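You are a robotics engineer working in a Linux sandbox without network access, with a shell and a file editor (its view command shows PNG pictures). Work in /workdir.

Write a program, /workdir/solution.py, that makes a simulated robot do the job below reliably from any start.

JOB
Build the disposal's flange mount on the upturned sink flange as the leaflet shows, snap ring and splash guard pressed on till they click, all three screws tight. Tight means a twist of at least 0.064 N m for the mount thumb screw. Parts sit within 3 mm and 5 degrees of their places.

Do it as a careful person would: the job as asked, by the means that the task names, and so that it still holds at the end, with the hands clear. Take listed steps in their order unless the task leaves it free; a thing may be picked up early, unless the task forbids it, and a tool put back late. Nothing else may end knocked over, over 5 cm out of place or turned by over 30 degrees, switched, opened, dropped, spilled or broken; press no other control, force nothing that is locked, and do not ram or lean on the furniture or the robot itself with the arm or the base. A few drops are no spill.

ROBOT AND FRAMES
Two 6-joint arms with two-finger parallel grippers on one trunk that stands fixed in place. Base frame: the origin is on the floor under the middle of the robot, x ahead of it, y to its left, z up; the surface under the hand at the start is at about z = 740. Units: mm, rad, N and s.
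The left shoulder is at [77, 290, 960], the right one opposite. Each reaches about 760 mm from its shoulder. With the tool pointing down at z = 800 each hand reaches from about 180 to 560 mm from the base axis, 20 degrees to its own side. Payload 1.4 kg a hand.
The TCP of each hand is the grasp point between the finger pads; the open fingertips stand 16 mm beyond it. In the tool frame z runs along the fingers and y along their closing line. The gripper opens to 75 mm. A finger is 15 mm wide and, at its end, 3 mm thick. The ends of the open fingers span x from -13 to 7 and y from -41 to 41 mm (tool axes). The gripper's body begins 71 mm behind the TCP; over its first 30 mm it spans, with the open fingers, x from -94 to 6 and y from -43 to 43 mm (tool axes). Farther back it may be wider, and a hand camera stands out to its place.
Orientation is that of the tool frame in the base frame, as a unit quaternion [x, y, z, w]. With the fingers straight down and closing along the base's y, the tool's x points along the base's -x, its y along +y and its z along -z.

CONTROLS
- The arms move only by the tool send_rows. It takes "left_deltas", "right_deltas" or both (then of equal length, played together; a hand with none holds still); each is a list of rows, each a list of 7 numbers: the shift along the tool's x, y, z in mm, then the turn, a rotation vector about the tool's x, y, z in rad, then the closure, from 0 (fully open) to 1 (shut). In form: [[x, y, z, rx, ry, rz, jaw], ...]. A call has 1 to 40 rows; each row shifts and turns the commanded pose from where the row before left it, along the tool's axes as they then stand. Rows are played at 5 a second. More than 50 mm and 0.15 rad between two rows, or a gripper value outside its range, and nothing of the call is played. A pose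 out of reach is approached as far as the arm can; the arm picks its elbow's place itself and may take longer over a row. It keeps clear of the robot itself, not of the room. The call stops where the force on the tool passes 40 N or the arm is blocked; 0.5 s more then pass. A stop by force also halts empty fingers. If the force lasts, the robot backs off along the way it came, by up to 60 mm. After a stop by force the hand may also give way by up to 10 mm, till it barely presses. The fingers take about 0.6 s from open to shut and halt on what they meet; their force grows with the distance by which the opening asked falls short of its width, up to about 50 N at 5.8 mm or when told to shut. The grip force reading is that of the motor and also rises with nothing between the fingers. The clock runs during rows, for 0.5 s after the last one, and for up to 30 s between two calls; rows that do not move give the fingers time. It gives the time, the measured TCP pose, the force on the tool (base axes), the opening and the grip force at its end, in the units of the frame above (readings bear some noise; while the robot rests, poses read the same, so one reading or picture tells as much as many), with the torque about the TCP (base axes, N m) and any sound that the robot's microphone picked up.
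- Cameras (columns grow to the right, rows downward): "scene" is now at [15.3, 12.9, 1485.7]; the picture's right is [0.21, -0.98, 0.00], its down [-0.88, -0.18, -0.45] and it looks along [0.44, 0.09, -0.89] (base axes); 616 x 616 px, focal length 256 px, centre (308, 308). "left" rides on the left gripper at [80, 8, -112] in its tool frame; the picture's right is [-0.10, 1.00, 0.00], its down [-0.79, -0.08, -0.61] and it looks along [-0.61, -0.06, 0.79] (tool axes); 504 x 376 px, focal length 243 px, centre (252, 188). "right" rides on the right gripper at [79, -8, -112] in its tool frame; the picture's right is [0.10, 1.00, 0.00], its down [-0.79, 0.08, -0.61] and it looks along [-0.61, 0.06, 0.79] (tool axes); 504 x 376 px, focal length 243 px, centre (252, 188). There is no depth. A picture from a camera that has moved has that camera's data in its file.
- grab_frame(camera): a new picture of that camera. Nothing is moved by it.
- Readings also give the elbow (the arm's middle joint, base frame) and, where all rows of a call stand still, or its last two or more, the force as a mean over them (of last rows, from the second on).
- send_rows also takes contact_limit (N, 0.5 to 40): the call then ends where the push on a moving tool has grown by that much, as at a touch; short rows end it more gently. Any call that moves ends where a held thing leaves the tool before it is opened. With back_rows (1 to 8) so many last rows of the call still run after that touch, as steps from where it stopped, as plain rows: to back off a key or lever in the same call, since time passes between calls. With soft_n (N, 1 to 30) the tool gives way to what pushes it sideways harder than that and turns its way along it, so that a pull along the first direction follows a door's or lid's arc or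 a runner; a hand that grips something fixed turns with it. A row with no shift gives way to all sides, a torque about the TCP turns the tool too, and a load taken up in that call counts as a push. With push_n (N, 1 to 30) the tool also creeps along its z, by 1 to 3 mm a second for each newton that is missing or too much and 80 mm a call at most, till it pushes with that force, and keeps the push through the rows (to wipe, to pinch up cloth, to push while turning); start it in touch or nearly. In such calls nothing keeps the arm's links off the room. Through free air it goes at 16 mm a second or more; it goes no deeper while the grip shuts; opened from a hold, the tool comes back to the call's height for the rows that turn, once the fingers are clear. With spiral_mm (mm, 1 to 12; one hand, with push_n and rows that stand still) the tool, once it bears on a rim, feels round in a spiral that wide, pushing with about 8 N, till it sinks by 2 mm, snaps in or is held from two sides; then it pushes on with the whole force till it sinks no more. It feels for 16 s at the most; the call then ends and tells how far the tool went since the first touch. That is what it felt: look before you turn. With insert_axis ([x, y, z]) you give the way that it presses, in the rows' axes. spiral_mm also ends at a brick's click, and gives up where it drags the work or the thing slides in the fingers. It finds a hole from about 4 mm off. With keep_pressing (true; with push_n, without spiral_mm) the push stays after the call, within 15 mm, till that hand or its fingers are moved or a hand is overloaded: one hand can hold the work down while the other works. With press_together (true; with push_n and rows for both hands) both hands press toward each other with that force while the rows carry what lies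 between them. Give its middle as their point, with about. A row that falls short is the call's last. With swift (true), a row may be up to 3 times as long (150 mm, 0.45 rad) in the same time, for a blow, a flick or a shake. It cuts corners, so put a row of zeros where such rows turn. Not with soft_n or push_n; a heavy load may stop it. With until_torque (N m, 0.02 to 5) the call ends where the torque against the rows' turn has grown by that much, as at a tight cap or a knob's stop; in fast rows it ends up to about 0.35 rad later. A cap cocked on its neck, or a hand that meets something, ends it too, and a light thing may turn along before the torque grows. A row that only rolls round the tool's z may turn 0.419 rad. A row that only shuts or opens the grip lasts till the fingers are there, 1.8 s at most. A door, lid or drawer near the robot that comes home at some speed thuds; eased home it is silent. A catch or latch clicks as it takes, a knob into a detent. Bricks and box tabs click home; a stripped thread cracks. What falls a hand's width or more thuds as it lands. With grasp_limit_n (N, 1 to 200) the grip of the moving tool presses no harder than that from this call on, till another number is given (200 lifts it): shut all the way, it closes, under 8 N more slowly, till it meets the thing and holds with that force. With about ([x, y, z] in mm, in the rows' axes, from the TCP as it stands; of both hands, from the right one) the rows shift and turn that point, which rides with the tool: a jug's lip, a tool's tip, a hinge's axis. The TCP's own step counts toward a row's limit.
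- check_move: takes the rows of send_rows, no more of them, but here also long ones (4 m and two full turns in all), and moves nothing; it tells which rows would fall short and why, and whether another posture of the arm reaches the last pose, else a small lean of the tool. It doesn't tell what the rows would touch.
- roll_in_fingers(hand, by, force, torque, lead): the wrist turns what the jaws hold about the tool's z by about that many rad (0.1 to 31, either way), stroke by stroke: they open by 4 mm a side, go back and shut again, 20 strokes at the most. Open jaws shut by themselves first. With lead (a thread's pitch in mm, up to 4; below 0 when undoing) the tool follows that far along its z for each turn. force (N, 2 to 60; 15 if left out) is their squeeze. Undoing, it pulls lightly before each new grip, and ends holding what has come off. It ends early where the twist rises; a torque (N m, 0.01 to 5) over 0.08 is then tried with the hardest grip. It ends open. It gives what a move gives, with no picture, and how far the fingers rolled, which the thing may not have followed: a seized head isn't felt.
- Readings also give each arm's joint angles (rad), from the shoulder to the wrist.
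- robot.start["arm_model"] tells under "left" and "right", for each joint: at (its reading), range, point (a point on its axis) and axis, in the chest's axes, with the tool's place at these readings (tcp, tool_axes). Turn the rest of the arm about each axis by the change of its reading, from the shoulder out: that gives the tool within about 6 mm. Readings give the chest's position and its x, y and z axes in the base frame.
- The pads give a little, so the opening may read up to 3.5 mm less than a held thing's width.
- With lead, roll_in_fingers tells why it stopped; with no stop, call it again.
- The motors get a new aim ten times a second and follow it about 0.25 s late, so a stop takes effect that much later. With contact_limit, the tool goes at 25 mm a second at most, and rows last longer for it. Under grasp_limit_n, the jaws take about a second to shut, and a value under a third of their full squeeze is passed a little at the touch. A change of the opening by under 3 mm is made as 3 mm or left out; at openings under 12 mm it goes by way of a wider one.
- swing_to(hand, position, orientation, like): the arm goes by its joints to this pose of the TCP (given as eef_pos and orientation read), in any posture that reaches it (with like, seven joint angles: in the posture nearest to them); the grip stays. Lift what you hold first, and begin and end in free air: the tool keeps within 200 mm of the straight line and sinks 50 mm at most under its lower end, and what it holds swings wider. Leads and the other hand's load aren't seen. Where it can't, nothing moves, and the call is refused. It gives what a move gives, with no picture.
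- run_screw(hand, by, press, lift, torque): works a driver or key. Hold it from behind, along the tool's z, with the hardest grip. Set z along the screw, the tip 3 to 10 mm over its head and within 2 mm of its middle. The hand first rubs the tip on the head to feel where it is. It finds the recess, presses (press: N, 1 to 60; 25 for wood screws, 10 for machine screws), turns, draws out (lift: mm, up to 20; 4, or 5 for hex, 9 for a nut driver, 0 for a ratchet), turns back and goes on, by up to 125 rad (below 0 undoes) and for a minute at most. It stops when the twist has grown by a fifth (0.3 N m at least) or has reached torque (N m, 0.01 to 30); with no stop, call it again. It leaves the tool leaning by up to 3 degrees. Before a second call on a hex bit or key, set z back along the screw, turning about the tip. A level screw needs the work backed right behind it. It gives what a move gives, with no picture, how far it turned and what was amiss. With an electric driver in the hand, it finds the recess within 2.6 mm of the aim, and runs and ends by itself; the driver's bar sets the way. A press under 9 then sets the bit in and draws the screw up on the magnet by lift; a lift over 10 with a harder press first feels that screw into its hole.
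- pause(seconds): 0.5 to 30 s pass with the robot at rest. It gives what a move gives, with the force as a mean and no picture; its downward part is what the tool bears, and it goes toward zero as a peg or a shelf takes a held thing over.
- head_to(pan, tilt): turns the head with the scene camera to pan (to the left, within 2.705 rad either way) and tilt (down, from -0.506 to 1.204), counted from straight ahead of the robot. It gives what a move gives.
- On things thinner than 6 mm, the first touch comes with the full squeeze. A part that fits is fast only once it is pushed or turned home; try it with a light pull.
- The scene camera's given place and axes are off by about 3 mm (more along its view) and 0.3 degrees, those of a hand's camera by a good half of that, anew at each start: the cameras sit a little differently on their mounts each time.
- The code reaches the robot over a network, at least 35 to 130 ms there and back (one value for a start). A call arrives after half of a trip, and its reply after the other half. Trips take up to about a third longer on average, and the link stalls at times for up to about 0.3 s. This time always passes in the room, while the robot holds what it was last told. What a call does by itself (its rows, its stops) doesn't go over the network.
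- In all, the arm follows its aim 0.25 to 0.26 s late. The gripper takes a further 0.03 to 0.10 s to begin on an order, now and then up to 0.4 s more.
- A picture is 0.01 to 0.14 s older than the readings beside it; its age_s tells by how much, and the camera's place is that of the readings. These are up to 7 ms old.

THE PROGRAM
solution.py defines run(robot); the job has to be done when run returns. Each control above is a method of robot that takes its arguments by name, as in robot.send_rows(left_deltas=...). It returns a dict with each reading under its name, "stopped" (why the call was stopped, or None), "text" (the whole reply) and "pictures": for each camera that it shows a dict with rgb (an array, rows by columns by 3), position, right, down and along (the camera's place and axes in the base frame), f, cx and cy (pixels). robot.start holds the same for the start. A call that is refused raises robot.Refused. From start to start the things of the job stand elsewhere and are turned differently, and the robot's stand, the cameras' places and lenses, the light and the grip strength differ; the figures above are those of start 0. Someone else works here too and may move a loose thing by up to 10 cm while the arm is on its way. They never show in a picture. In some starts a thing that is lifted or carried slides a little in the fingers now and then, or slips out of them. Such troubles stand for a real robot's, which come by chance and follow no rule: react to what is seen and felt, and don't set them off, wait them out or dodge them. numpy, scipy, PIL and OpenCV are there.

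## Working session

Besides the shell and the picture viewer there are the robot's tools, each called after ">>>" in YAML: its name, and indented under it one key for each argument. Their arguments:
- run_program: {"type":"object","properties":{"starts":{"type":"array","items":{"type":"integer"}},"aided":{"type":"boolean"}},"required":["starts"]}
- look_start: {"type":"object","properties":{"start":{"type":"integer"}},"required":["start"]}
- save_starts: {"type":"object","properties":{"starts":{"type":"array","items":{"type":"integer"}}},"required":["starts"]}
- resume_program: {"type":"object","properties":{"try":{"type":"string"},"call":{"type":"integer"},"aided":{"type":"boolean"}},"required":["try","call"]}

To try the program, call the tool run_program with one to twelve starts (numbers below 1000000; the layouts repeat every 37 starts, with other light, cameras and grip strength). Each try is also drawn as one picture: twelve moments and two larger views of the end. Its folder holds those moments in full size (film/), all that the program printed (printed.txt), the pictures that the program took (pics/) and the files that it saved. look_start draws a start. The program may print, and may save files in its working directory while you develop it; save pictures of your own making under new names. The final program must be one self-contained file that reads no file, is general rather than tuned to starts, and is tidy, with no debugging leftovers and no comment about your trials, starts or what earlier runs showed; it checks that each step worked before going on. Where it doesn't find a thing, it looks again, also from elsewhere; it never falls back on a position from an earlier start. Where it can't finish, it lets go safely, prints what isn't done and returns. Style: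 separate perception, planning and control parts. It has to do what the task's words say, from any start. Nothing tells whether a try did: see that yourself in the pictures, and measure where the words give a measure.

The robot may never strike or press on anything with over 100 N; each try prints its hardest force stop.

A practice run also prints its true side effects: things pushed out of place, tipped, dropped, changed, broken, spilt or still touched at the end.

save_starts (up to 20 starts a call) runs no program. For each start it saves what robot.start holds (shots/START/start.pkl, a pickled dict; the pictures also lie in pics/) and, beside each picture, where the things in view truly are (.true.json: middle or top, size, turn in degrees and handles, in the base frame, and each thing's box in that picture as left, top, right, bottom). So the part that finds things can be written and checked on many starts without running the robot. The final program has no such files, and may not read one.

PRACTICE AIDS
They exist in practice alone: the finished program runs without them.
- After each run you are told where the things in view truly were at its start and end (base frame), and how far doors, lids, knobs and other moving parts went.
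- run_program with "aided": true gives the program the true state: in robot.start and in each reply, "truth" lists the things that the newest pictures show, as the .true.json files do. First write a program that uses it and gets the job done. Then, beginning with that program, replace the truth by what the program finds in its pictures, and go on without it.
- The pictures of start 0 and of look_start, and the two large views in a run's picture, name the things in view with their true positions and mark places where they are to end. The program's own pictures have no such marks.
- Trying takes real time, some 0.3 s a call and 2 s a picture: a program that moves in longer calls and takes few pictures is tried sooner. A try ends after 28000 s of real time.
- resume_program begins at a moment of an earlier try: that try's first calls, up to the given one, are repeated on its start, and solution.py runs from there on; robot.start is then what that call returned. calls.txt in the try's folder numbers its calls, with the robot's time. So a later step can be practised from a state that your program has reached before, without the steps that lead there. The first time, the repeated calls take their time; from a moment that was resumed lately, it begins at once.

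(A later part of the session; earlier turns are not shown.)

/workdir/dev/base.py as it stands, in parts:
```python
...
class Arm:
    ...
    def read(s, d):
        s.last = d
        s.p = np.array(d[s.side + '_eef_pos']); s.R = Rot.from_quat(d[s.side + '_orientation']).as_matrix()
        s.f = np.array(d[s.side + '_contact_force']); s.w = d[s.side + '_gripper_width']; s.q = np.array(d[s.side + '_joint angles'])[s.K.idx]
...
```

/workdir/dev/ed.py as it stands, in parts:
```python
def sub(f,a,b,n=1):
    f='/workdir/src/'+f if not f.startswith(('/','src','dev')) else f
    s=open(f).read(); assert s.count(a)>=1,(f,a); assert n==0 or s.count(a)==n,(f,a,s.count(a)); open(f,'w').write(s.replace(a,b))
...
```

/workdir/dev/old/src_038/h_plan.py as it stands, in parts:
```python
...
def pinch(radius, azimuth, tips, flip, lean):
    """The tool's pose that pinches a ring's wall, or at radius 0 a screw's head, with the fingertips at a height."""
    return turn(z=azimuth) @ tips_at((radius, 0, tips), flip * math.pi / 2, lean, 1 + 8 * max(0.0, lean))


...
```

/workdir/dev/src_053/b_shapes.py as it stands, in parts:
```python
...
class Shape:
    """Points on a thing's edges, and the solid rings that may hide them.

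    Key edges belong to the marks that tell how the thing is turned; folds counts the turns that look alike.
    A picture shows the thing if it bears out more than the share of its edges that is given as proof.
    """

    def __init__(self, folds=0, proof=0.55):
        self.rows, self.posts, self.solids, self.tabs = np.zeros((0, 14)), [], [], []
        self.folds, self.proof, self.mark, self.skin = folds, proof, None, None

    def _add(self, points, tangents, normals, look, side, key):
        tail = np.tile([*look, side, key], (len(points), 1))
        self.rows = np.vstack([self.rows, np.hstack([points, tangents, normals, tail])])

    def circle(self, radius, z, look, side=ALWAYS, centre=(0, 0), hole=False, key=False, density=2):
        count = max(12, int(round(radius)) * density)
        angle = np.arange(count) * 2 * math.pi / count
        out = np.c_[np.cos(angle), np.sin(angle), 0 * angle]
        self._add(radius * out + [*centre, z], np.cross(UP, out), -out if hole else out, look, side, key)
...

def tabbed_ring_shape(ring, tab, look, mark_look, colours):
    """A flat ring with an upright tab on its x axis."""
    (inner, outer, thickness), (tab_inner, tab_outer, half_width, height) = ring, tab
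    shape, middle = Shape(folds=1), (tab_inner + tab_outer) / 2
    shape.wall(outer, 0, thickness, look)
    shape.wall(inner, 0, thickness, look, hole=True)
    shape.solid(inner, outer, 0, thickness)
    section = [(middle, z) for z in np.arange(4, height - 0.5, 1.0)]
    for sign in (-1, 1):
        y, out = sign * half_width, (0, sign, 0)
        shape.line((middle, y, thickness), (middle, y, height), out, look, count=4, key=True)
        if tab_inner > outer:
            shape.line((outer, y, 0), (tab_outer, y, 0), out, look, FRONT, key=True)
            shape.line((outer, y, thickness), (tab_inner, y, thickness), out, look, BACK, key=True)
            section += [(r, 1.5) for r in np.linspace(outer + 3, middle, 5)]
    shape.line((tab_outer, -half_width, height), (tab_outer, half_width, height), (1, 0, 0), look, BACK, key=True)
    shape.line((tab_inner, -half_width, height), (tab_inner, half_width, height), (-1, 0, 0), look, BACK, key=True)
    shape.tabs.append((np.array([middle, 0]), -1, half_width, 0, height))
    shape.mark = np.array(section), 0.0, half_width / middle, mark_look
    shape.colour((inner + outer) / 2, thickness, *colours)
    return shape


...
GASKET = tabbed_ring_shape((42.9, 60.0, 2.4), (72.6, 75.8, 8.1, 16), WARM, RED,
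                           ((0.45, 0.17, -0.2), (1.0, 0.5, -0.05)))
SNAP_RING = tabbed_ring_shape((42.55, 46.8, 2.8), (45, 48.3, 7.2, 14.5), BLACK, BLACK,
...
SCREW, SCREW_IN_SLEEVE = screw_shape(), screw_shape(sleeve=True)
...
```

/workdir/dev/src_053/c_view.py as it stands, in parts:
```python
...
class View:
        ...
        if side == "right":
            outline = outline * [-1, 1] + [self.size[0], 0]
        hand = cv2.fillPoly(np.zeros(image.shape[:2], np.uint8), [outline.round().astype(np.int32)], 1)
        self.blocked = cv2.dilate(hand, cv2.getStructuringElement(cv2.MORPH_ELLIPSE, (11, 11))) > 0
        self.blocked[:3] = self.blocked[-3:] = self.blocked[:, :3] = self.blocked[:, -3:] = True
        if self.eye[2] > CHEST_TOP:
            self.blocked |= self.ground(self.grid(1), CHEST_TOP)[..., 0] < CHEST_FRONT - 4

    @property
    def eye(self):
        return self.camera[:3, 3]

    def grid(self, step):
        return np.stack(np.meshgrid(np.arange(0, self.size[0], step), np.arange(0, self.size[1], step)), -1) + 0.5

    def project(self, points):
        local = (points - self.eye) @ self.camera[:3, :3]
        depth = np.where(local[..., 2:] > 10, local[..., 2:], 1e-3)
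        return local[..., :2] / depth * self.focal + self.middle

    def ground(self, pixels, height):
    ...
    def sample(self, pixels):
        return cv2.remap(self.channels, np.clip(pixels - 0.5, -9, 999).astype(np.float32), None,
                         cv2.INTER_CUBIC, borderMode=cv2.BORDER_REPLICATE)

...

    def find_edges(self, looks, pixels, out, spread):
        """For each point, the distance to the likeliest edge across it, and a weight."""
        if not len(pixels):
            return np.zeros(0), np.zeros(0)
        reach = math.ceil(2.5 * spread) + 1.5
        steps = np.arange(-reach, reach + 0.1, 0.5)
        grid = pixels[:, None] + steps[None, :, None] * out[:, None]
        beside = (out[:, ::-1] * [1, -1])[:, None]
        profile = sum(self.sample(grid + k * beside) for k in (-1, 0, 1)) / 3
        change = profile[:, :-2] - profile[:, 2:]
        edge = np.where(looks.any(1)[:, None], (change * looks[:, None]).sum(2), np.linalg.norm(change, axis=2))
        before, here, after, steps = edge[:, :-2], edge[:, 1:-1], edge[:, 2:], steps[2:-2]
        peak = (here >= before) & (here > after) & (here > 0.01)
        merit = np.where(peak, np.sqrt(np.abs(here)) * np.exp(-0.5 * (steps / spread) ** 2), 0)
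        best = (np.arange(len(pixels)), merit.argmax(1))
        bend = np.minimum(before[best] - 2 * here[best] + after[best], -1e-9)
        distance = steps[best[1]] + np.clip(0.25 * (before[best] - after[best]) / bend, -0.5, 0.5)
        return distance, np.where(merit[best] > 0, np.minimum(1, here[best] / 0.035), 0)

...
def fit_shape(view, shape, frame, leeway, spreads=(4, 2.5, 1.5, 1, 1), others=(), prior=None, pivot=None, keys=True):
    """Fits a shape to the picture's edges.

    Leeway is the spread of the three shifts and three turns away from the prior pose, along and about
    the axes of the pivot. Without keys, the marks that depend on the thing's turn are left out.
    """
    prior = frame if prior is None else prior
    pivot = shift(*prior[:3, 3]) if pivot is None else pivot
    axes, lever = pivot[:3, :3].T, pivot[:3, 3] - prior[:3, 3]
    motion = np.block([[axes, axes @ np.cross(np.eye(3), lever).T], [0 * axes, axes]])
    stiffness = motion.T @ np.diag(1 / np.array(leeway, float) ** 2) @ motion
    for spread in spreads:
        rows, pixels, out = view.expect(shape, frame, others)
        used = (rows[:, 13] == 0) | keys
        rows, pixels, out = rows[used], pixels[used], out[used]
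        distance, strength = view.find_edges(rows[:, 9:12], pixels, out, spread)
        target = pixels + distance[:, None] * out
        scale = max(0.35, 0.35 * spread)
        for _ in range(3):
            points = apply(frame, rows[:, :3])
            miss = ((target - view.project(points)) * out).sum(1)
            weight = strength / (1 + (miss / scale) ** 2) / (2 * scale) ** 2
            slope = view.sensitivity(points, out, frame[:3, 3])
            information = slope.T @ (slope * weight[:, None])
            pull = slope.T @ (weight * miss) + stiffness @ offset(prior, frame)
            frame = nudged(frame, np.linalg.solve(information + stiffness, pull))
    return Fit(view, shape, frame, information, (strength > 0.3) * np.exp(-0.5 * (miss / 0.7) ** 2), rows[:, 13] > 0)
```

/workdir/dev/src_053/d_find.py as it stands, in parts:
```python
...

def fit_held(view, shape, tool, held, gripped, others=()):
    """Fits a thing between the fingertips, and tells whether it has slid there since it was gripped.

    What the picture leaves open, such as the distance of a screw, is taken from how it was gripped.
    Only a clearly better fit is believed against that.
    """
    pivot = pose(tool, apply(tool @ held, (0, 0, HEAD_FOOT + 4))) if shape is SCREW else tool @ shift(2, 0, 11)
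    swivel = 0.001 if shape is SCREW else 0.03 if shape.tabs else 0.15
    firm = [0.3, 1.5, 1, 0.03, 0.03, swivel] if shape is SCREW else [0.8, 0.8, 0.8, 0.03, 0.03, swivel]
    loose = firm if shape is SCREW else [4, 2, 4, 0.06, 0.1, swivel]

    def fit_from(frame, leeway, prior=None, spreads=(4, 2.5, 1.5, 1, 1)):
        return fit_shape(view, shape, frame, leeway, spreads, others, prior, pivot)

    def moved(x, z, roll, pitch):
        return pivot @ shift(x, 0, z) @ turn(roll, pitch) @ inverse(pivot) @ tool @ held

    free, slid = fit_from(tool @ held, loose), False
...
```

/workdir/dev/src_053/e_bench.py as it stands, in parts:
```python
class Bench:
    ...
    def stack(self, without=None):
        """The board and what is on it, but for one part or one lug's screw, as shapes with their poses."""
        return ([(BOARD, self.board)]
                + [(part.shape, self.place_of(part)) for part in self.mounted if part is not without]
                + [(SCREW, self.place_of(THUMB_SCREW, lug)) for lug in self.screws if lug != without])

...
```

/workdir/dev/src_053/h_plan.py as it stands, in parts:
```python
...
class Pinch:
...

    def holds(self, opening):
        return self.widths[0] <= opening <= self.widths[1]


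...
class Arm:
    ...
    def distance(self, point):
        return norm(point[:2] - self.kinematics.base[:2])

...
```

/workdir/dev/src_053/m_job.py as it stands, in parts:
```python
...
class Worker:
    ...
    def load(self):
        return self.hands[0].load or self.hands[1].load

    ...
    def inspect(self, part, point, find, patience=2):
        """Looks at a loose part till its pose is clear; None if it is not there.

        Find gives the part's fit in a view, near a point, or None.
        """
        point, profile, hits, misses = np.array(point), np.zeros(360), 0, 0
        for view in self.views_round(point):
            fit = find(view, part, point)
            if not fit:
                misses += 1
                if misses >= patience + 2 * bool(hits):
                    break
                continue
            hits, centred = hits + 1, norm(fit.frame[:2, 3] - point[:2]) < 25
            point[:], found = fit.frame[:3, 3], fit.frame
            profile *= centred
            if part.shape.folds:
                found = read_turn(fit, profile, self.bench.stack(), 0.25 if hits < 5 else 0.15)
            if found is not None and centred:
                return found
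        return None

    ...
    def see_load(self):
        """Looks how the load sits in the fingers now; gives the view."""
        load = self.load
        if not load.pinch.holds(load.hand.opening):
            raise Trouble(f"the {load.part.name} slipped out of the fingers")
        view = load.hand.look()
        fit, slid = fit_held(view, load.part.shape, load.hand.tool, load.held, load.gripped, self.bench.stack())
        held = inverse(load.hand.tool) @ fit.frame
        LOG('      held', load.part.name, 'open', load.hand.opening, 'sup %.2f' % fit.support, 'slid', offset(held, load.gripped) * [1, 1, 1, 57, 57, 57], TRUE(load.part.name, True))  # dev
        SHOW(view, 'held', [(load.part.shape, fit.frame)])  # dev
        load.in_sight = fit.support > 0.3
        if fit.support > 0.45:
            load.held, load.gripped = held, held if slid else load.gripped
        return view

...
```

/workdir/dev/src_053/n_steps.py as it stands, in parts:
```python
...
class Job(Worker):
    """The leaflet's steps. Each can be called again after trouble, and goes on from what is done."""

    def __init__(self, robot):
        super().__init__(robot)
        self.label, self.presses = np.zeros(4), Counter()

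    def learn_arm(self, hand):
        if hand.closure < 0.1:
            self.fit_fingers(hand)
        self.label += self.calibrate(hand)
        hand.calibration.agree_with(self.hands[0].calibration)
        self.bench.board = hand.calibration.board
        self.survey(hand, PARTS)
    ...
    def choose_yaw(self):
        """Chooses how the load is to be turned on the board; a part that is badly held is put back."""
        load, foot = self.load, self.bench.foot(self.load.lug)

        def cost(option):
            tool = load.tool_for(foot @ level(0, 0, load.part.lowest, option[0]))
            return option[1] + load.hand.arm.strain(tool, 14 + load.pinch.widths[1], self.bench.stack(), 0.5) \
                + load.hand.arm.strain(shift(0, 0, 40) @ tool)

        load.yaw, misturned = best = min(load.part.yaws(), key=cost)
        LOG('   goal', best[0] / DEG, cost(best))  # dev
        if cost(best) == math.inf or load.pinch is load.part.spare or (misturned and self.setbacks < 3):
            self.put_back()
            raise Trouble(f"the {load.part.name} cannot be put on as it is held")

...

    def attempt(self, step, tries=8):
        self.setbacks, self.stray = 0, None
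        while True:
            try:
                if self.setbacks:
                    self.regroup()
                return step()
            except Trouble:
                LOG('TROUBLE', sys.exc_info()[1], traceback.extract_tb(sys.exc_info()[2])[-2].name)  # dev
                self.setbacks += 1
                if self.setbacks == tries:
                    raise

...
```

```bash
cd /workdir && time python3 dev/t28.py "
for k in (0.7,0.9,1.1,1.3): trial(k)
"
```

```text
cols: sup find, refit, held | tilt err find, refit | tab z refit-find | held-refit pitch, tab z
0.7 (42.9, 60.0, 2.4) (72.6, 75.8, 8.1, 16) (0, 1, 0)
   flat 16 mean [ 0.78  0.77  0.89  0.18  0.09 -2.43  0.11 -0.69] rms [0.59 0.36 2.52 0.34 1.24] p90 [0.82 0.5  3.4  0.53 2.08]
   edge 28 mean [ 0.81  0.77  0.89  0.22  0.88 -0.58  0.85  2.92] rms [0.64 1.22 1.9  4.46 4.5 ] p90 [0.88 2.1  3.62 4.65 8.  ]
0.9 (42.9, 60.0, 2.4) (72.6, 75.8, 8.1, 16) (0, 1, 0)
   flat 16 mean [ 0.82  0.77  0.9   0.1   0.06 -2.16  0.07 -0.62] rms [0.48 0.37 2.26 0.31 1.19] p90 [0.68 0.54 2.95 0.48 1.96]
   edge 28 mean [ 0.84  0.78  0.9   0.15  0.63 -0.56  0.32  2.33] rms [0.53 1.01 1.64 4.38 4.08] p90 [0.78 1.53 2.94 4.   7.12]
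1.1 (42.9, 60.0, 2.4) (72.6, 75.8, 8.1, 16) (0, 1, 0)
   flat 16 mean [ 0.84  0.77  0.9   0.04  0.04 -1.93  0.03 -0.54] rms [0.43 0.37 2.05 0.28 1.19] p90 [0.65 0.57 2.63 0.44 1.92]
   edge 28 mean [ 0.86  0.78  0.9   0.08  0.45 -0.75 -0.19  1.58] rms [0.44 0.85 1.67 4.39 3.89] p90 [0.67 1.35 3.06 3.48 6.18]
1.3 (42.9, 60.0, 2.4) (72.6, 75.8, 8.1, 16) (0, 1, 0)
   flat 16 mean [ 0.85  0.77  0.9   0.04  0.02 -1.76 -0.01 -0.44] rms [0.44 0.39 1.88 0.26 1.24] p90 [0.6  0.65 2.44 0.41 1.93]
   edge 28 mean [ 0.87  0.78  0.9   0.    0.35 -1.09 -0.59  0.81] rms [0.37 0.73 1.88 4.39 3.72] p90 [0.64 1.28 3.23 3.31 5.67]
real	0m21.534s
user	0m20.210s
sys	0m1.342s
```

```bash
cd /workdir && time python3 dev/t28.py "
for k in (1.5,1.8): trial(k)
for ring in ((42.7,60.0,2.4),(42.9,60.2,2.4),(42.9,59.8,2.4),(43.1,60,2.4),(42.9,60,3.0),(42.9,60,1.8)): trial(1.3,ring=ring)
for tab in ((72.6,75.8,8.1,15),(72.6,75.8,8.1,17),(72.0,75.2,8.1,16),(73.2,76.4,8.1,16),(72.6,75.8,7.7,16)): trial(1.3,tab=tab)
"
```

```text
cols: sup find, refit, held | tilt err find, refit | tab z refit-find | held-refit pitch, tab z
1.5 (42.9, 60.0, 2.4) (72.6, 75.8, 8.1, 16) (0, 1, 0)
   flat 16 mean [ 0.85  0.75  0.89  0.1   0.07 -1.56 -0.07 -0.26] rms [0.47 0.44 1.7  0.26 1.33] p90 [0.65 0.73 2.3  0.45 2.15]
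   edge 28 mean [ 0.86  0.77  0.9  -0.08  0.34 -1.47 -0.94  0.04] rms [0.36 0.81 2.28 4.51 3.64] p90 [0.53 1.42 3.73 3.27 5.58]
1.8 (42.9, 60.0, 2.4) (72.6, 75.8, 8.1, 16) (0, 1, 0)
   flat 16 mean [ 0.82  0.72  0.87  0.23  0.14 -1.32 -0.13 -0.06] rms [0.62 0.54 1.55 0.29 1.44] p90 [0.96 0.85 2.22 0.46 2.13]
   edge 28 mean [ 0.83  0.74  0.88 -0.15  0.44 -2.15 -1.42 -1.1 ] rms [0.41 1.11 3.05 4.63 3.92] p90 [0.67 1.6  4.74 4.72 7.79]
1.3 (42.7, 60.0, 2.4) (72.6, 75.8, 8.1, 16) (0, 1, 0)
   flat 16 mean [ 0.86  0.76  0.88  0.1   0.06 -1.65 -0.1  -0.29] rms [0.46 0.43 1.81 0.28 1.35] p90 [0.62 0.73 2.49 0.45 1.92]
   edge 28 mean [ 0.87  0.78  0.89 -0.09  0.37 -1.8  -0.47  1.  ] rms [0.37 0.84 2.48 4.19 3.82] p90 [0.56 1.45 4.04 3.32 5.68]
1.3 (42.9, 60.2, 2.4) (72.6, 75.8, 8.1, 16) (0, 1, 0)
   flat 16 mean [ 0.86  0.76  0.89  0.08  0.05 -1.46 -0.06 -0.32] rms [0.44 0.42 1.64 0.27 1.35] p90 [0.6  0.72 2.32 0.43 2.02]
   edge 28 mean [ 0.87  0.78  0.9  -0.06  0.32 -1.27 -0.48  0.92] rms [0.36 0.78 2.03 4.29 3.67] p90 [0.53 1.33 3.17 3.27 5.6 ]
1.3 (42.9, 59.8, 2.4) (72.6, 75.8, 8.1, 16) (0, 1, 0)
   flat 16 mean [ 0.84  0.76  0.88  0.03  0.01 -2.    0.05 -0.55] rms [0.46 0.39 2.1  0.28 1.17] p90 [0.7  0.61 2.65 0.45 1.94]
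   edge 28 mean [ 0.86  0.77  0.89  0.06  0.55 -0.9  -0.71  0.71] rms [0.42 0.84 1.79 4.63 3.63] p90 [0.64 1.33 3.06 3.44 6.  ]
1.3 (43.1, 60, 2.4) (72.6, 75.8, 8.1, 16) (0, 1, 0)
   flat 16 mean [ 0.83  0.75  0.87  0.04  0.03 -1.83  0.1  -0.62] rms [0.47 0.4  1.97 0.32 1.23] p90 [0.72 0.6  2.66 0.49 2.01]
   edge 28 mean [ 0.85  0.77  0.89  0.09  0.65 -0.46 -0.73  0.62] rms [0.47 0.95 1.52 4.67 3.59] p90 [0.67 1.54 2.39 3.4  5.94]
1.3 (42.9, 60, 3.0) (72.6, 75.8, 8.1, 16) (0, 1, 0)
   flat 16 mean [ 0.84  0.75  0.83  0.18  0.17 -1.29 -0.08 -0.16] rms [0.54 0.53 1.49 0.27 1.4 ] p90 [0.69 0.87 2.16 0.43 2.22]
   edge 28 mean [ 0.85  0.81  0.87 -0.07  0.24 -1.62 -0.07  1.69] rms [0.36 0.8  2.3  4.38 3.47] p90 [0.58 1.01 2.99 3.27 5.4 ]
1.3 (42.9, 60, 1.8) (72.6, 75.8, 8.1, 16) (0, 1, 0)
   flat 16 mean [ 0.83  0.76  0.86  0.01  0.01 -2.09  0.09 -0.7 ] rms [0.42 0.36 2.17 0.29 1.19] p90 [0.65 0.52 2.66 0.46 1.91]
   edge 28 mean [ 0.85  0.76  0.87  0.1   0.96  0.01 -0.77  0.48] rms [0.49 1.26 1.72 4.45 3.8 ] p90 [0.63 2.1  2.67 3.47 6.17]
1.3 (42.9, 60.0, 2.4) (72.6, 75.8, 8.1, 15) (0, 1, 0)
   flat 16 mean [ 0.85  0.77  0.9   0.04  0.02 -1.76 -0.01 -0.45] rms [0.44 0.39 1.89 0.26 1.25] p90 [0.6  0.65 2.46 0.41 1.93]
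   edge 28 mean [ 0.87  0.79  0.9   0.    0.43 -0.75 -0.72  1.06] rms [0.37 0.88 1.9  4.5  3.75] p90 [0.64 1.55 2.67 3.46 5.77]
1.3 (42.9, 60.0, 2.4) (72.6, 75.8, 8.1, 17) (0, 1, 0)
   flat 16 mean [ 0.85  0.77  0.9   0.04  0.02 -1.75 -0.01 -0.43] rms [0.44 0.39 1.87 0.25 1.24] p90 [0.6  0.64 2.43 0.39 1.94]
   edge 28 mean [ 0.87  0.77  0.9   0.    0.51 -1.33 -0.6   0.58] rms [0.37 0.96 2.25 4.44 3.74] p90 [0.64 1.78 3.59 3.38 6.01]
1.3 (42.9, 60.0, 2.4) (72.0, 75.2, 8.1, 16) (0, 1, 0)
   flat 16 mean [ 0.85  0.77  0.9   0.04  0.03 -1.82  0.02 -0.54] rms [0.44 0.4  1.95 0.26 1.26] p90 [0.6  0.65 2.48 0.42 1.94]
   edge 28 mean [ 0.87  0.78  0.91  0.    0.33 -1.2  -0.61  0.66] rms [0.37 0.75 1.89 4.45 3.44] p90 [0.64 1.17 3.05 3.2  5.55]
1.3 (42.9, 60.0, 2.4) (73.2, 76.4, 8.1, 16) (0, 1, 0)
   flat 16 mean [ 0.85  0.77  0.9   0.04  0.03 -1.84  0.05 -0.56] rms [0.44 0.42 1.96 0.25 1.28] p90 [0.6  0.65 2.45 0.42 1.99]
   edge 28 mean [ 0.87  0.78  0.9   0.    0.47 -0.96 -0.77  0.99] rms [0.37 0.83 1.98 4.5  3.95] p90 [0.64 1.53 3.46 3.5  5.88]
1.3 (42.9, 60.0, 2.4) (72.6, 75.8, 7.7, 16) (0, 1, 0)
   flat 16 mean [ 0.85  0.76  0.9   0.04  0.03 -1.69 -0.02 -0.45] rms [0.44 0.41 1.83 0.25 1.26] p90 [0.6  0.66 2.43 0.41 2.03]
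   edge 28 mean [ 0.87  0.77  0.88  0.    0.43 -1.42 -0.31  0.47] rms [0.37 0.87 2.43 4.29 3.9 ] p90 [0.64 1.38 3.98 3.76 6.44]
real	0m56.168s
user	0m54.946s
sys	0m1.384s
```

```bash
cd /workdir && cat dev/s12.py dev/t27.py; python3 dev/s12.py 051 052 053 055 | tail -90
```

```text
import re,glob,sys,numpy as np
rows=[]
for f in sorted(sum((glob.glob('runs/%s_start*/out.txt'%r) for r in sys.argv[1:]),[])):
    cur=None
    for l in open(f):
        m=re.search(r'gripped (\S+)',l)
        if m: cur=dict(run=f.split('/')[1],open=float(m[1]),held=[],trouble=[],name=None,n=int(l.split()[0])); rows.append(cur); continue
        if cur is None: continue
        m=re.search(r'held (.*) open (\S+) sup (\S+) slid \[(.*?)\] ?(.*)',l)
        if m: cur['name']=m[1]; cur['held'].append(np.array(m[4].split(),float)); cur['true']=m[5]
        if 'TROUBLE' in l: cur['trouble'].append(l.split('TROUBLE')[1].strip())
        m=re.search(r'mounted (fiber gasket|snap ring) .*TRUE \(.* y(-?\d+) t',l)
        if m and m[1]==cur['name'] and 'yaw' not in cur: cur['yaw']=int(m[2])
        m=re.search(r' goal (\S+)',l)
        if m: cur['goal']=float(m[1])
        if 'CHECKPOINT' in l: cur=None
np.set_printoptions(precision=1,suppress=True,linewidth=200)
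for name in('fiber gasket','snap ring'):
    for kind,test in (('flat',lambda o:o<7),('edge',lambda o:o>=7)):
        r=[x for x in rows if x['name']==name and test(x['open']) and 'goal' in x]
        y=[x['yaw'] for x in r if 'yaw' in x]
        print(name,kind,len(r),'troubled',sum(bool(x['trouble']) for x in r),'yaw',dict(zip(*map(np.ndarray.tolist,np.unique(y,return_counts=True)))))
        for x in r:
            if x['trouble'] or abs(x.get('yaw',0))>=2 or abs(x['held'][0][4])>4: print('   ',x['run'],x['n'],x['open'],x['held'][0],x['held'][-1],x.get('yaw'),x['goal'],x['trouble'])
"""replay inspect on a final run's pictures with a dev run's calibration"""
exec(open('/workdir/dev/lib.py').read())
import json
dev,fin='055_start142','054_start142'
j=restore(sorted(glob.glob('runs/%s/ck*.pkl'%dev))[-1]); h=j.hands[1]
d=kept(dev,236); raw=lambda p:pose(Rotation.from_matrix(np.c_[p['right'],p['down'],p['along']]).as_matrix(),p['position'])
mount=inverse(h.kinematics.forward(d['joints'])[0])@raw(d['pic'])
def vw(n):
    f='runs/%s/pics/%03d_right'%(fin,n); p=json.load(open(f+'.json')); p['rgb']=cv2.imread(f+'.png')[...,::-1].copy()
    q=h.kinematics.solve(raw(p)@inverse(mount)); return View(p,h.calibration.camera(h.calibration.tool(q)),'right',0),p['rgb']
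def LOG(*a): print(*a)
def SHOW(*a): pass
def TRUE(*a): return ''
if __name__=='__main__':
    point=np.array([268,-148,753.]); profile=np.zeros(360); ims=[]
    for n in (370,373,377,380,384,387,391,394,397):
        v,rgb=vw(n); print(n); fit=j.bench.find_near(v,SNAP,point)
        if fit:
            p=mark_profile(fit,j.bench.stack()); print('     this view peak',p.argmax(),p.max().round(2),'at 165..180',p[160:190:5], 'colour',fit.colour())
            point[:]=fit.frame[:3,3]; read_turn(fit,profile,j.bench.stack()); ims.append(overlay(v,rgb,[(SNAP_RING,fit.frame@turn(z=172*DEG))],sc=5,size=450))
    sheet(ims,3)
fiber gasket flat 28 troubled 0 yaw {-1: 5, 0: 23}
fiber gasket edge 15 troubled 4 yaw {-1: 2, 0: 7, 1: 2}
    051_start106 122 14.9 [-0.2 -0.5  0.7  0.4  0.4 -0.1] [-0.2 -0.5  0.7  0.4  0.4 -0.1] None 0.0 ['the left hand was stopped move']
    051_start109 88 15.0 [-3.9  0.5  2.2 -0.6  3.6  0.3] [-1.2  0.4 -2.6  0.6  2.3  0.2] None 0.0 ['the sink flange is no longer where it was see_load_over', 'the sink flange is no longer where it was see_load_over']
    051_start109 290 15.0 [-3.9  0.3  2.1 -0.7  3.6  0.3] [-2.2 -0.4 -5.2  0.1  4.4 -0.5] None 0.0 ['the fiber gasket would not go on put_on', 'the sink flange is no longer where it was see_load_over']
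    052_start116 130 14.8 [-6.3 -0.   2.9 -0.2  6.   0.1] [ 0.1  0.1  0.2  0.1 -0.3  0.3] 0 0.0 []
    052_start146 87 14.9 [-4.7 -0.3  1.9 -0.1  4.9  0.3] [-0.1  0.6 -0.3  0.7 -0.1  0.8] 1 0.0 []
    055_start143 115 14.8 [-3.   0.8  1.5  2.5  4.7  0.4] [-0.1 -0.5  0.7 -1.8 -0.4 -0.5] 0 0.0 []
    055_start145 114 14.9 [ -5.2   0.9  36.5   1.9 -17.7   0.6] [ 0.2  0.1 -0.2  0.4 -0.1  0.3] None 315.0 ['the fiber gasket cannot be put on as it is held carry']
    055_start145 165 14.9 [-3.5 -1.6 -0.3 -0.9  5.9 -0.7] [-0.2 -0.2  0.8 -0.3 -0.6 -0.7] 0 0.0 []
snap ring flat 23 troubled 0 yaw {-2: 1, -1: 7, 0: 7, 1: 6, 2: 1, 3: 1}
    051_start110 324 2.7 [-2.4  0.6  0.3 -0.3 -0.1 -2.2] [-2.5  0.5  0.1  0.2 -0.8 -2.2] -2 0.0 []
    052_start146 265 2.9 [-0.9  0.3 -1.1 -0.7  0.3  0.8] [-1.1  0.3 -0.8 -0.5  1.1  1.2] 2 0.0 []
    055_start143 275 2.8 [-2.6  0.5 -0.6  0.1 -0.3  2.3] [-2.4 -0.4 -2.  -2.7 -3.6  1.6] 3 0.0 []
snap ring edge 16 troubled 0 yaw {-2: 1, -1: 4, 0: 4, 1: 7}
    052_start121 308 12.8 [ 9.3 -0.4  9.9 -2.5 10.5  2.3] [ 9.1 -0.6 10.1 -1.8  9.9  1.8] 1 0.0 []
    053_start126 241 12.8 [-0.1 -0.1  0.1 -0.5  0.  -0. ] [-0.1  0.  -0.1 -0.6  0.   0.2] -2 0.0 []
```

```bash
cd /workdir && cp -r src dev/src_054 && cat > /tmp/fix.py <<'EOF'
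exec(open('dev/ed.py').read())
sub('src/b_shapes.py','''    A picture shows the thing if it bears out more than the share of its edges that is given as proof.
    """

    def __init__(self, folds=0, proof=0.55):
        self.rows, self.posts, self.solids, self.tabs = np.zeros((0, 14)), [], [], []
        self.folds, self.proof, self.mark, self.skin = folds, proof, None, None
''','''    A picture shows the thing if it bears out more than the share of its edges that is given as proof.
    Bleed tells by how many pixels blur moves an edge of colour toward its darker side, per log of the contrast.
    """

    def __init__(self, folds=0, proof=0.55, bleed=0.0):
        self.rows, self.posts, self.solids, self.tabs = np.zeros((0, 14)), [], [], []
        self.folds, self.proof, self.bleed, self.mark, self.skin = folds, proof, bleed, None, None
''')
sub('src/b_shapes.py','def tabbed_ring_shape(ring, tab, look, mark_look, colours):','def tabbed_ring_shape(ring, tab, look, mark_look, colours, bleed=0.0):')
sub('src/b_shapes.py','shape, middle = Shape(folds=1), ','shape, middle = Shape(folds=1, bleed=bleed), ')
sub('src/b_shapes.py','((0.45, 0.17, -0.2), (1.0, 0.5, -0.05)))','((0.45, 0.17, -0.2), (1.0, 0.5, -0.05)), bleed=2.4)')
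sub('src/c_view.py','def find_edges(self, looks, pixels, out, spread):','def find_edges(self, looks, pixels, out, spread, bleed):')
sub('src/c_view.py','''        return distance, np.where(merit''','''        flanks = self.sample(pixels[:, None] + (distance[:, None] + [-2.5, 2.0])[..., None] * out[:, None])[..., 0]
        distance -= bleed * np.log(flanks[:, 0] / flanks[:, 1])
        return distance, np.where(merit''')
sub('src/c_view.py','view.find_edges(rows[:, 9:12], pixels, out, spread)','view.find_edges(rows[:, 9:12], pixels, out, spread, shape.bleed)')
sub('src/d_find.py','def fit_held(view, shape, tool, held, gripped, others=()):','def fit_held(view, shape, tool, held, gripped, squared, others=()):')
sub('src/d_find.py','''    Only a clearly better fit is believed against that.
''','''    Only a clearly better fit is believed against that. A ring whose tab the jaws have squared cannot swivel.
''')
sub('src/d_find.py','''    swivel = 0.001 if shape is SCREW else 0.03 if shape.tabs else 0.15
    firm = [0.3, 1.5, 1, 0.03, 0.03, swivel] if shape is SCREW else [0.8, 0.8, 0.8, 0.03, 0.03, swivel]
''','''    swivel = 0.001 if shape is SCREW else 0.003 if squared else 0.03 if shape.tabs else 0.15
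    firm = [*((0.3, 1.5, 1) if shape is SCREW else (2.5 if squared else 0.8, 0.8, 0.8)), 0.03, 0.03, swivel]
''')
sub('src/h_plan.py','''    def holds(self, opening):''','''    @property
    def squares_tab(self):
        return len(self.azimuths) == 1 and not self.edgewise

    def holds(self, opening):''')
sub('src/m_job.py','''        fit, slid = fit_held(view, load.part.shape, load.hand.tool, load.held, load.gripped, self.bench.stack())
''','''        fit, slid = fit_held(view, load.part.shape, load.hand.tool, load.held, load.gripped, load.pinch.squares_tab,
                             self.bench.stack())
''')
sub('src/m_job.py','''            profile *= centred
''','''            profile = np.maximum(profile, -0.1 if hits > 4 else -math.inf) * centred
''')
sub('src/n_steps.py','(misturned and self.setbacks < 3)','(misturned and self.setbacks < self.TRIES - 3)')
sub('src/n_steps.py','def attempt(self, step, tries=8):','def attempt(self, step):')
sub('src/n_steps.py','if self.setbacks == tries:','if self.setbacks == self.TRIES:')
sub('src/n_steps.py','''and goes on from what is done."""

''','''and goes on from what is done."""

    TRIES = 12

''')
EOF
python3 /tmp/fix.py && ./mk.sh 7 && cat dev/lib.py | head -60 && python3 dev/t27.py
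```

```text
built
import pickle, glob, sys, time, os
from PIL import Image
def LOG(*a): pass
for _f in sorted(glob.glob('/workdir/src/[a-y]_*.py')): exec(compile(open(_f).read(), _f, 'exec'))
np.set_printoptions(precision=2, suppress=True, linewidth=170)
def load(f):
    d = pickle.load(open(f, 'rb')); d['pic'] = list(d['pictures'].values())[0]; return d
def rundir(run): return run if run.startswith("/") else "/workdir/runs/" + run if os.path.isdir("/workdir/runs/" + run) else glob.glob("/workdir/runs/%s*" % run)[0]
def kept(run, n):
    d = pickle.load(open('%s/p%04d.pkl' % (rundir(run), n), 'rb')); d['pic']['rgb'] = d['rgb'] = cv2.imdecode(d['png'], 1)
    d['view'] = View(d['pic'], d['camera'], d['side'], d['opening']); return d
def shown(run):
    o = []
    with open(rundir(run) + '/shown.pkl', 'rb') as f:
        while True:
            try: n, tag, items = pickle.load(f)
            except EOFError: return o
            o.append((n, tag, [(globals()[s], T) for s, T in items if s in globals()]))
def truth(d, name): return [t for t in d['truth'] or [] if t['name'].endswith(name)]
def overlay(view, rgb, items, sc=3, crop=True, size=None, dot=14):
    im = cv2.resize(rgb, None, fx=sc, fy=sc, interpolation=cv2.INTER_CUBIC); allp = [np.zeros((0, 2))]
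    for k, (shape, frame, *o) in enumerate(items):
        rows, px, out = view.expect(shape, frame, *(o or [[(s, T) for j, (s, T, *_) in enumerate(items) if j != k]]))
        if shape is not BOARD or len(items) == 1: allp.append(px)
        for (u, v), r in zip(px, rows): cv2.circle(im, (int((u * sc - .5) * 16), int((v * sc - .5) * 16)), dot, (255, 0, 255) if not r[13] else (0, 255, 255), -1, cv2.LINE_AA, 4)
    px = np.vstack(allp)
    if crop and len(px):
        a = np.maximum((px.min(0) - 20) * sc, 0).astype(int); b = ((px.max(0) + 20) * sc).astype(int); im = im[a[1]:b[1], a[0]:b[0]]
    if size: k = size / max(im.shape[:2]); im = cv2.resize(im, None, fx=k, fy=k, interpolation=cv2.INTER_AREA if k < 1 else cv2.INTER_CUBIC)
    return im
def sheet(ims, cols, out='/workdir/m.png', rot=True, labels=None):
    H = max(m.shape[0] for m in ims); W = max(m.shape[1] for m in ims)
    o = np.zeros((H * ((len(ims) + cols - 1) // cols), W * cols, 3), np.uint8)
    for i, m in enumerate(ims):
        m = np.ascontiguousarray(m[::-1, ::-1] if rot else m)
        if labels: cv2.putText(m, str(labels[i]), (3, 14), 0, 0.5, (255, 255, 0), 1, cv2.LINE_AA)
        o[(i // cols) * H:(i // cols) * H + m.shape[0], (i % cols) * W:(i % cols) * W + m.shape[1]] = m
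    Image.fromarray(o).save(out)
ORIGIN = {'upturned sink flange': (0, 0, -37), 'mounting ring': (0, -6.5, -8), 'backup ring': (0, 0, -6),'fiber gasket': (-8, 0, -8), 'snap ring': (-1, 0, -7.5), 'splash guard': (0, 0, -10.5), 'mount thumb screw': (0, 0, -25.5)}
def true_frame(t): return level(*t['centre'], t['yaw'] * DEG) @ shift(*ORIGIN[t['name']])
def fmt(T): return '[%.1f %.1f %.1f | yaw %.1f tilt %.1f,%.1f]' % (*T[:3, 3], yaw_of(T if T[2, 2] > 0 else T @ DOWN) / DEG, *(T[:2, 2] * np.sign(T[2, 2]) / DEG))
def rawview(pic, side, opening):
    return View(pic, pose(Rotation.from_matrix(np.c_[pic['right'], pic['down'], pic['along']]).as_matrix(), pic['position']), side, opening)
def restore(path):
    named = {k: v for k, v in globals().items() if isinstance(v, (Shape, Part))} | {k + str(i): p for k, v in globals().items() if isinstance(v, Part) for i, p in enumerate([*v.pinches, v.spare]) if p}
    class U(pickle.Unpickler):
        def persistent_load(self, k): return None if k == 'robot' else (named | globals())[k.split()[-1]]
    return U(open(path, 'rb')).load()[1]
370
      found snap ring sup 0.90 merit 0.90 [272.3 -143.5 753.7 | yaw 0.0 tilt -1.7,-0.0] 
     this view peak 176 0.07 at 165..180 [-0.14 -0.15 -0.03  0.07  0.03  0.  ] colour [ 0.4  -0.04  0.01]
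      profile 176 peak 0.07 rival 0.00
373
      found snap ring sup 0.92 merit 0.92 [274.4 -148.9 754.2 | yaw 0.0 tilt -0.6,-0.1] 
     this view peak 172 0.1 at 165..180 [-0.2  -0.03  0.09  0.05  0.02  0.  ] colour [ 0.57 -0.04 -0.  ]
      profile 173 peak 0.15 rival 0.00
377
      found snap ring sup 0.95 merit 0.78 [271.9 -144.9 754.0 | yaw -0.0 tilt -0.8,-0.3] 
     this view peak 112 0.0 at 165..180 [0. 0. 0. 0. 0. 0.] colour [ 0.44 -0.04  0.03]
      profile 173 peak 0.15 rival 0.00
380
      found snap ring sup 0.96 merit 0.83 [272.7 -147.6 753.9 | yaw -0.0 tilt -0.6,-0.0] 
     this view peak 157 0.0 at 165..180 [0. 0. 0. 0. 0. 0.] colour [ 0.47 -0.04 -0.  ]
      profile 173 peak 0.15 rival 0.00
384
      found snap ring sup 0.82 merit 0.82 [275.9 -146.0 753.2 | yaw 0.0 tilt -0.7,-0.0] 
     this view peak 30 0.05 at 165..180 [-0.18 -0.6  -0.64 -0.7  -0.57 -0.57] colour [ 0.6  -0.05 -0.01]
      profile 202 peak -0.17 rival -0.45
387
      found snap ring sup 0.92 merit 0.92 [272.7 -143.7 753.3 | yaw 0.0 tilt -1.5,0.0] 
     this view peak 51 0.0 at 165..180 [ 0.    0.    0.    0.    0.   -0.03] colour [ 0.41 -0.04  0.  ]
      profile 196 peak -0.33 rival -0.45
391
      found snap ring sup 0.87 merit 0.87 [274.9 -146.3 752.9 | yaw -0.0 tilt -0.8,-0.3] 
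     this view peak 292 0.06 at 165..180 [-0.03  0.    0.    0.    0.    0.  ] colour [ 0.56 -0.04 -0.01]
      profile 196 peak -0.33 rival -0.50
394
      found snap ring sup 0.91 merit 0.91 [273.7 -147.3 753.9 | yaw 0.0 tilt -1.2,-0.2] 
     this view peak 151 0.0 at 165..180 [0. 0. 0. 0. 0. 0.] colour [ 0.44 -0.04 -0.  ]
      profile 196 peak -0.40 rival -0.50
397
      found snap ring sup 0.83 merit 0.83 [276.1 -147.5 753.1 | yaw -0.0 tilt -0.7,-0.2] 
     this view peak 178 0.39 at 165..180 [-0.81 -0.96 -0.15  0.36  0.29 -0.57] colour [ 0.68 -0.04 -0.01]
      profile 177 peak -0.18 rival -0.74
```

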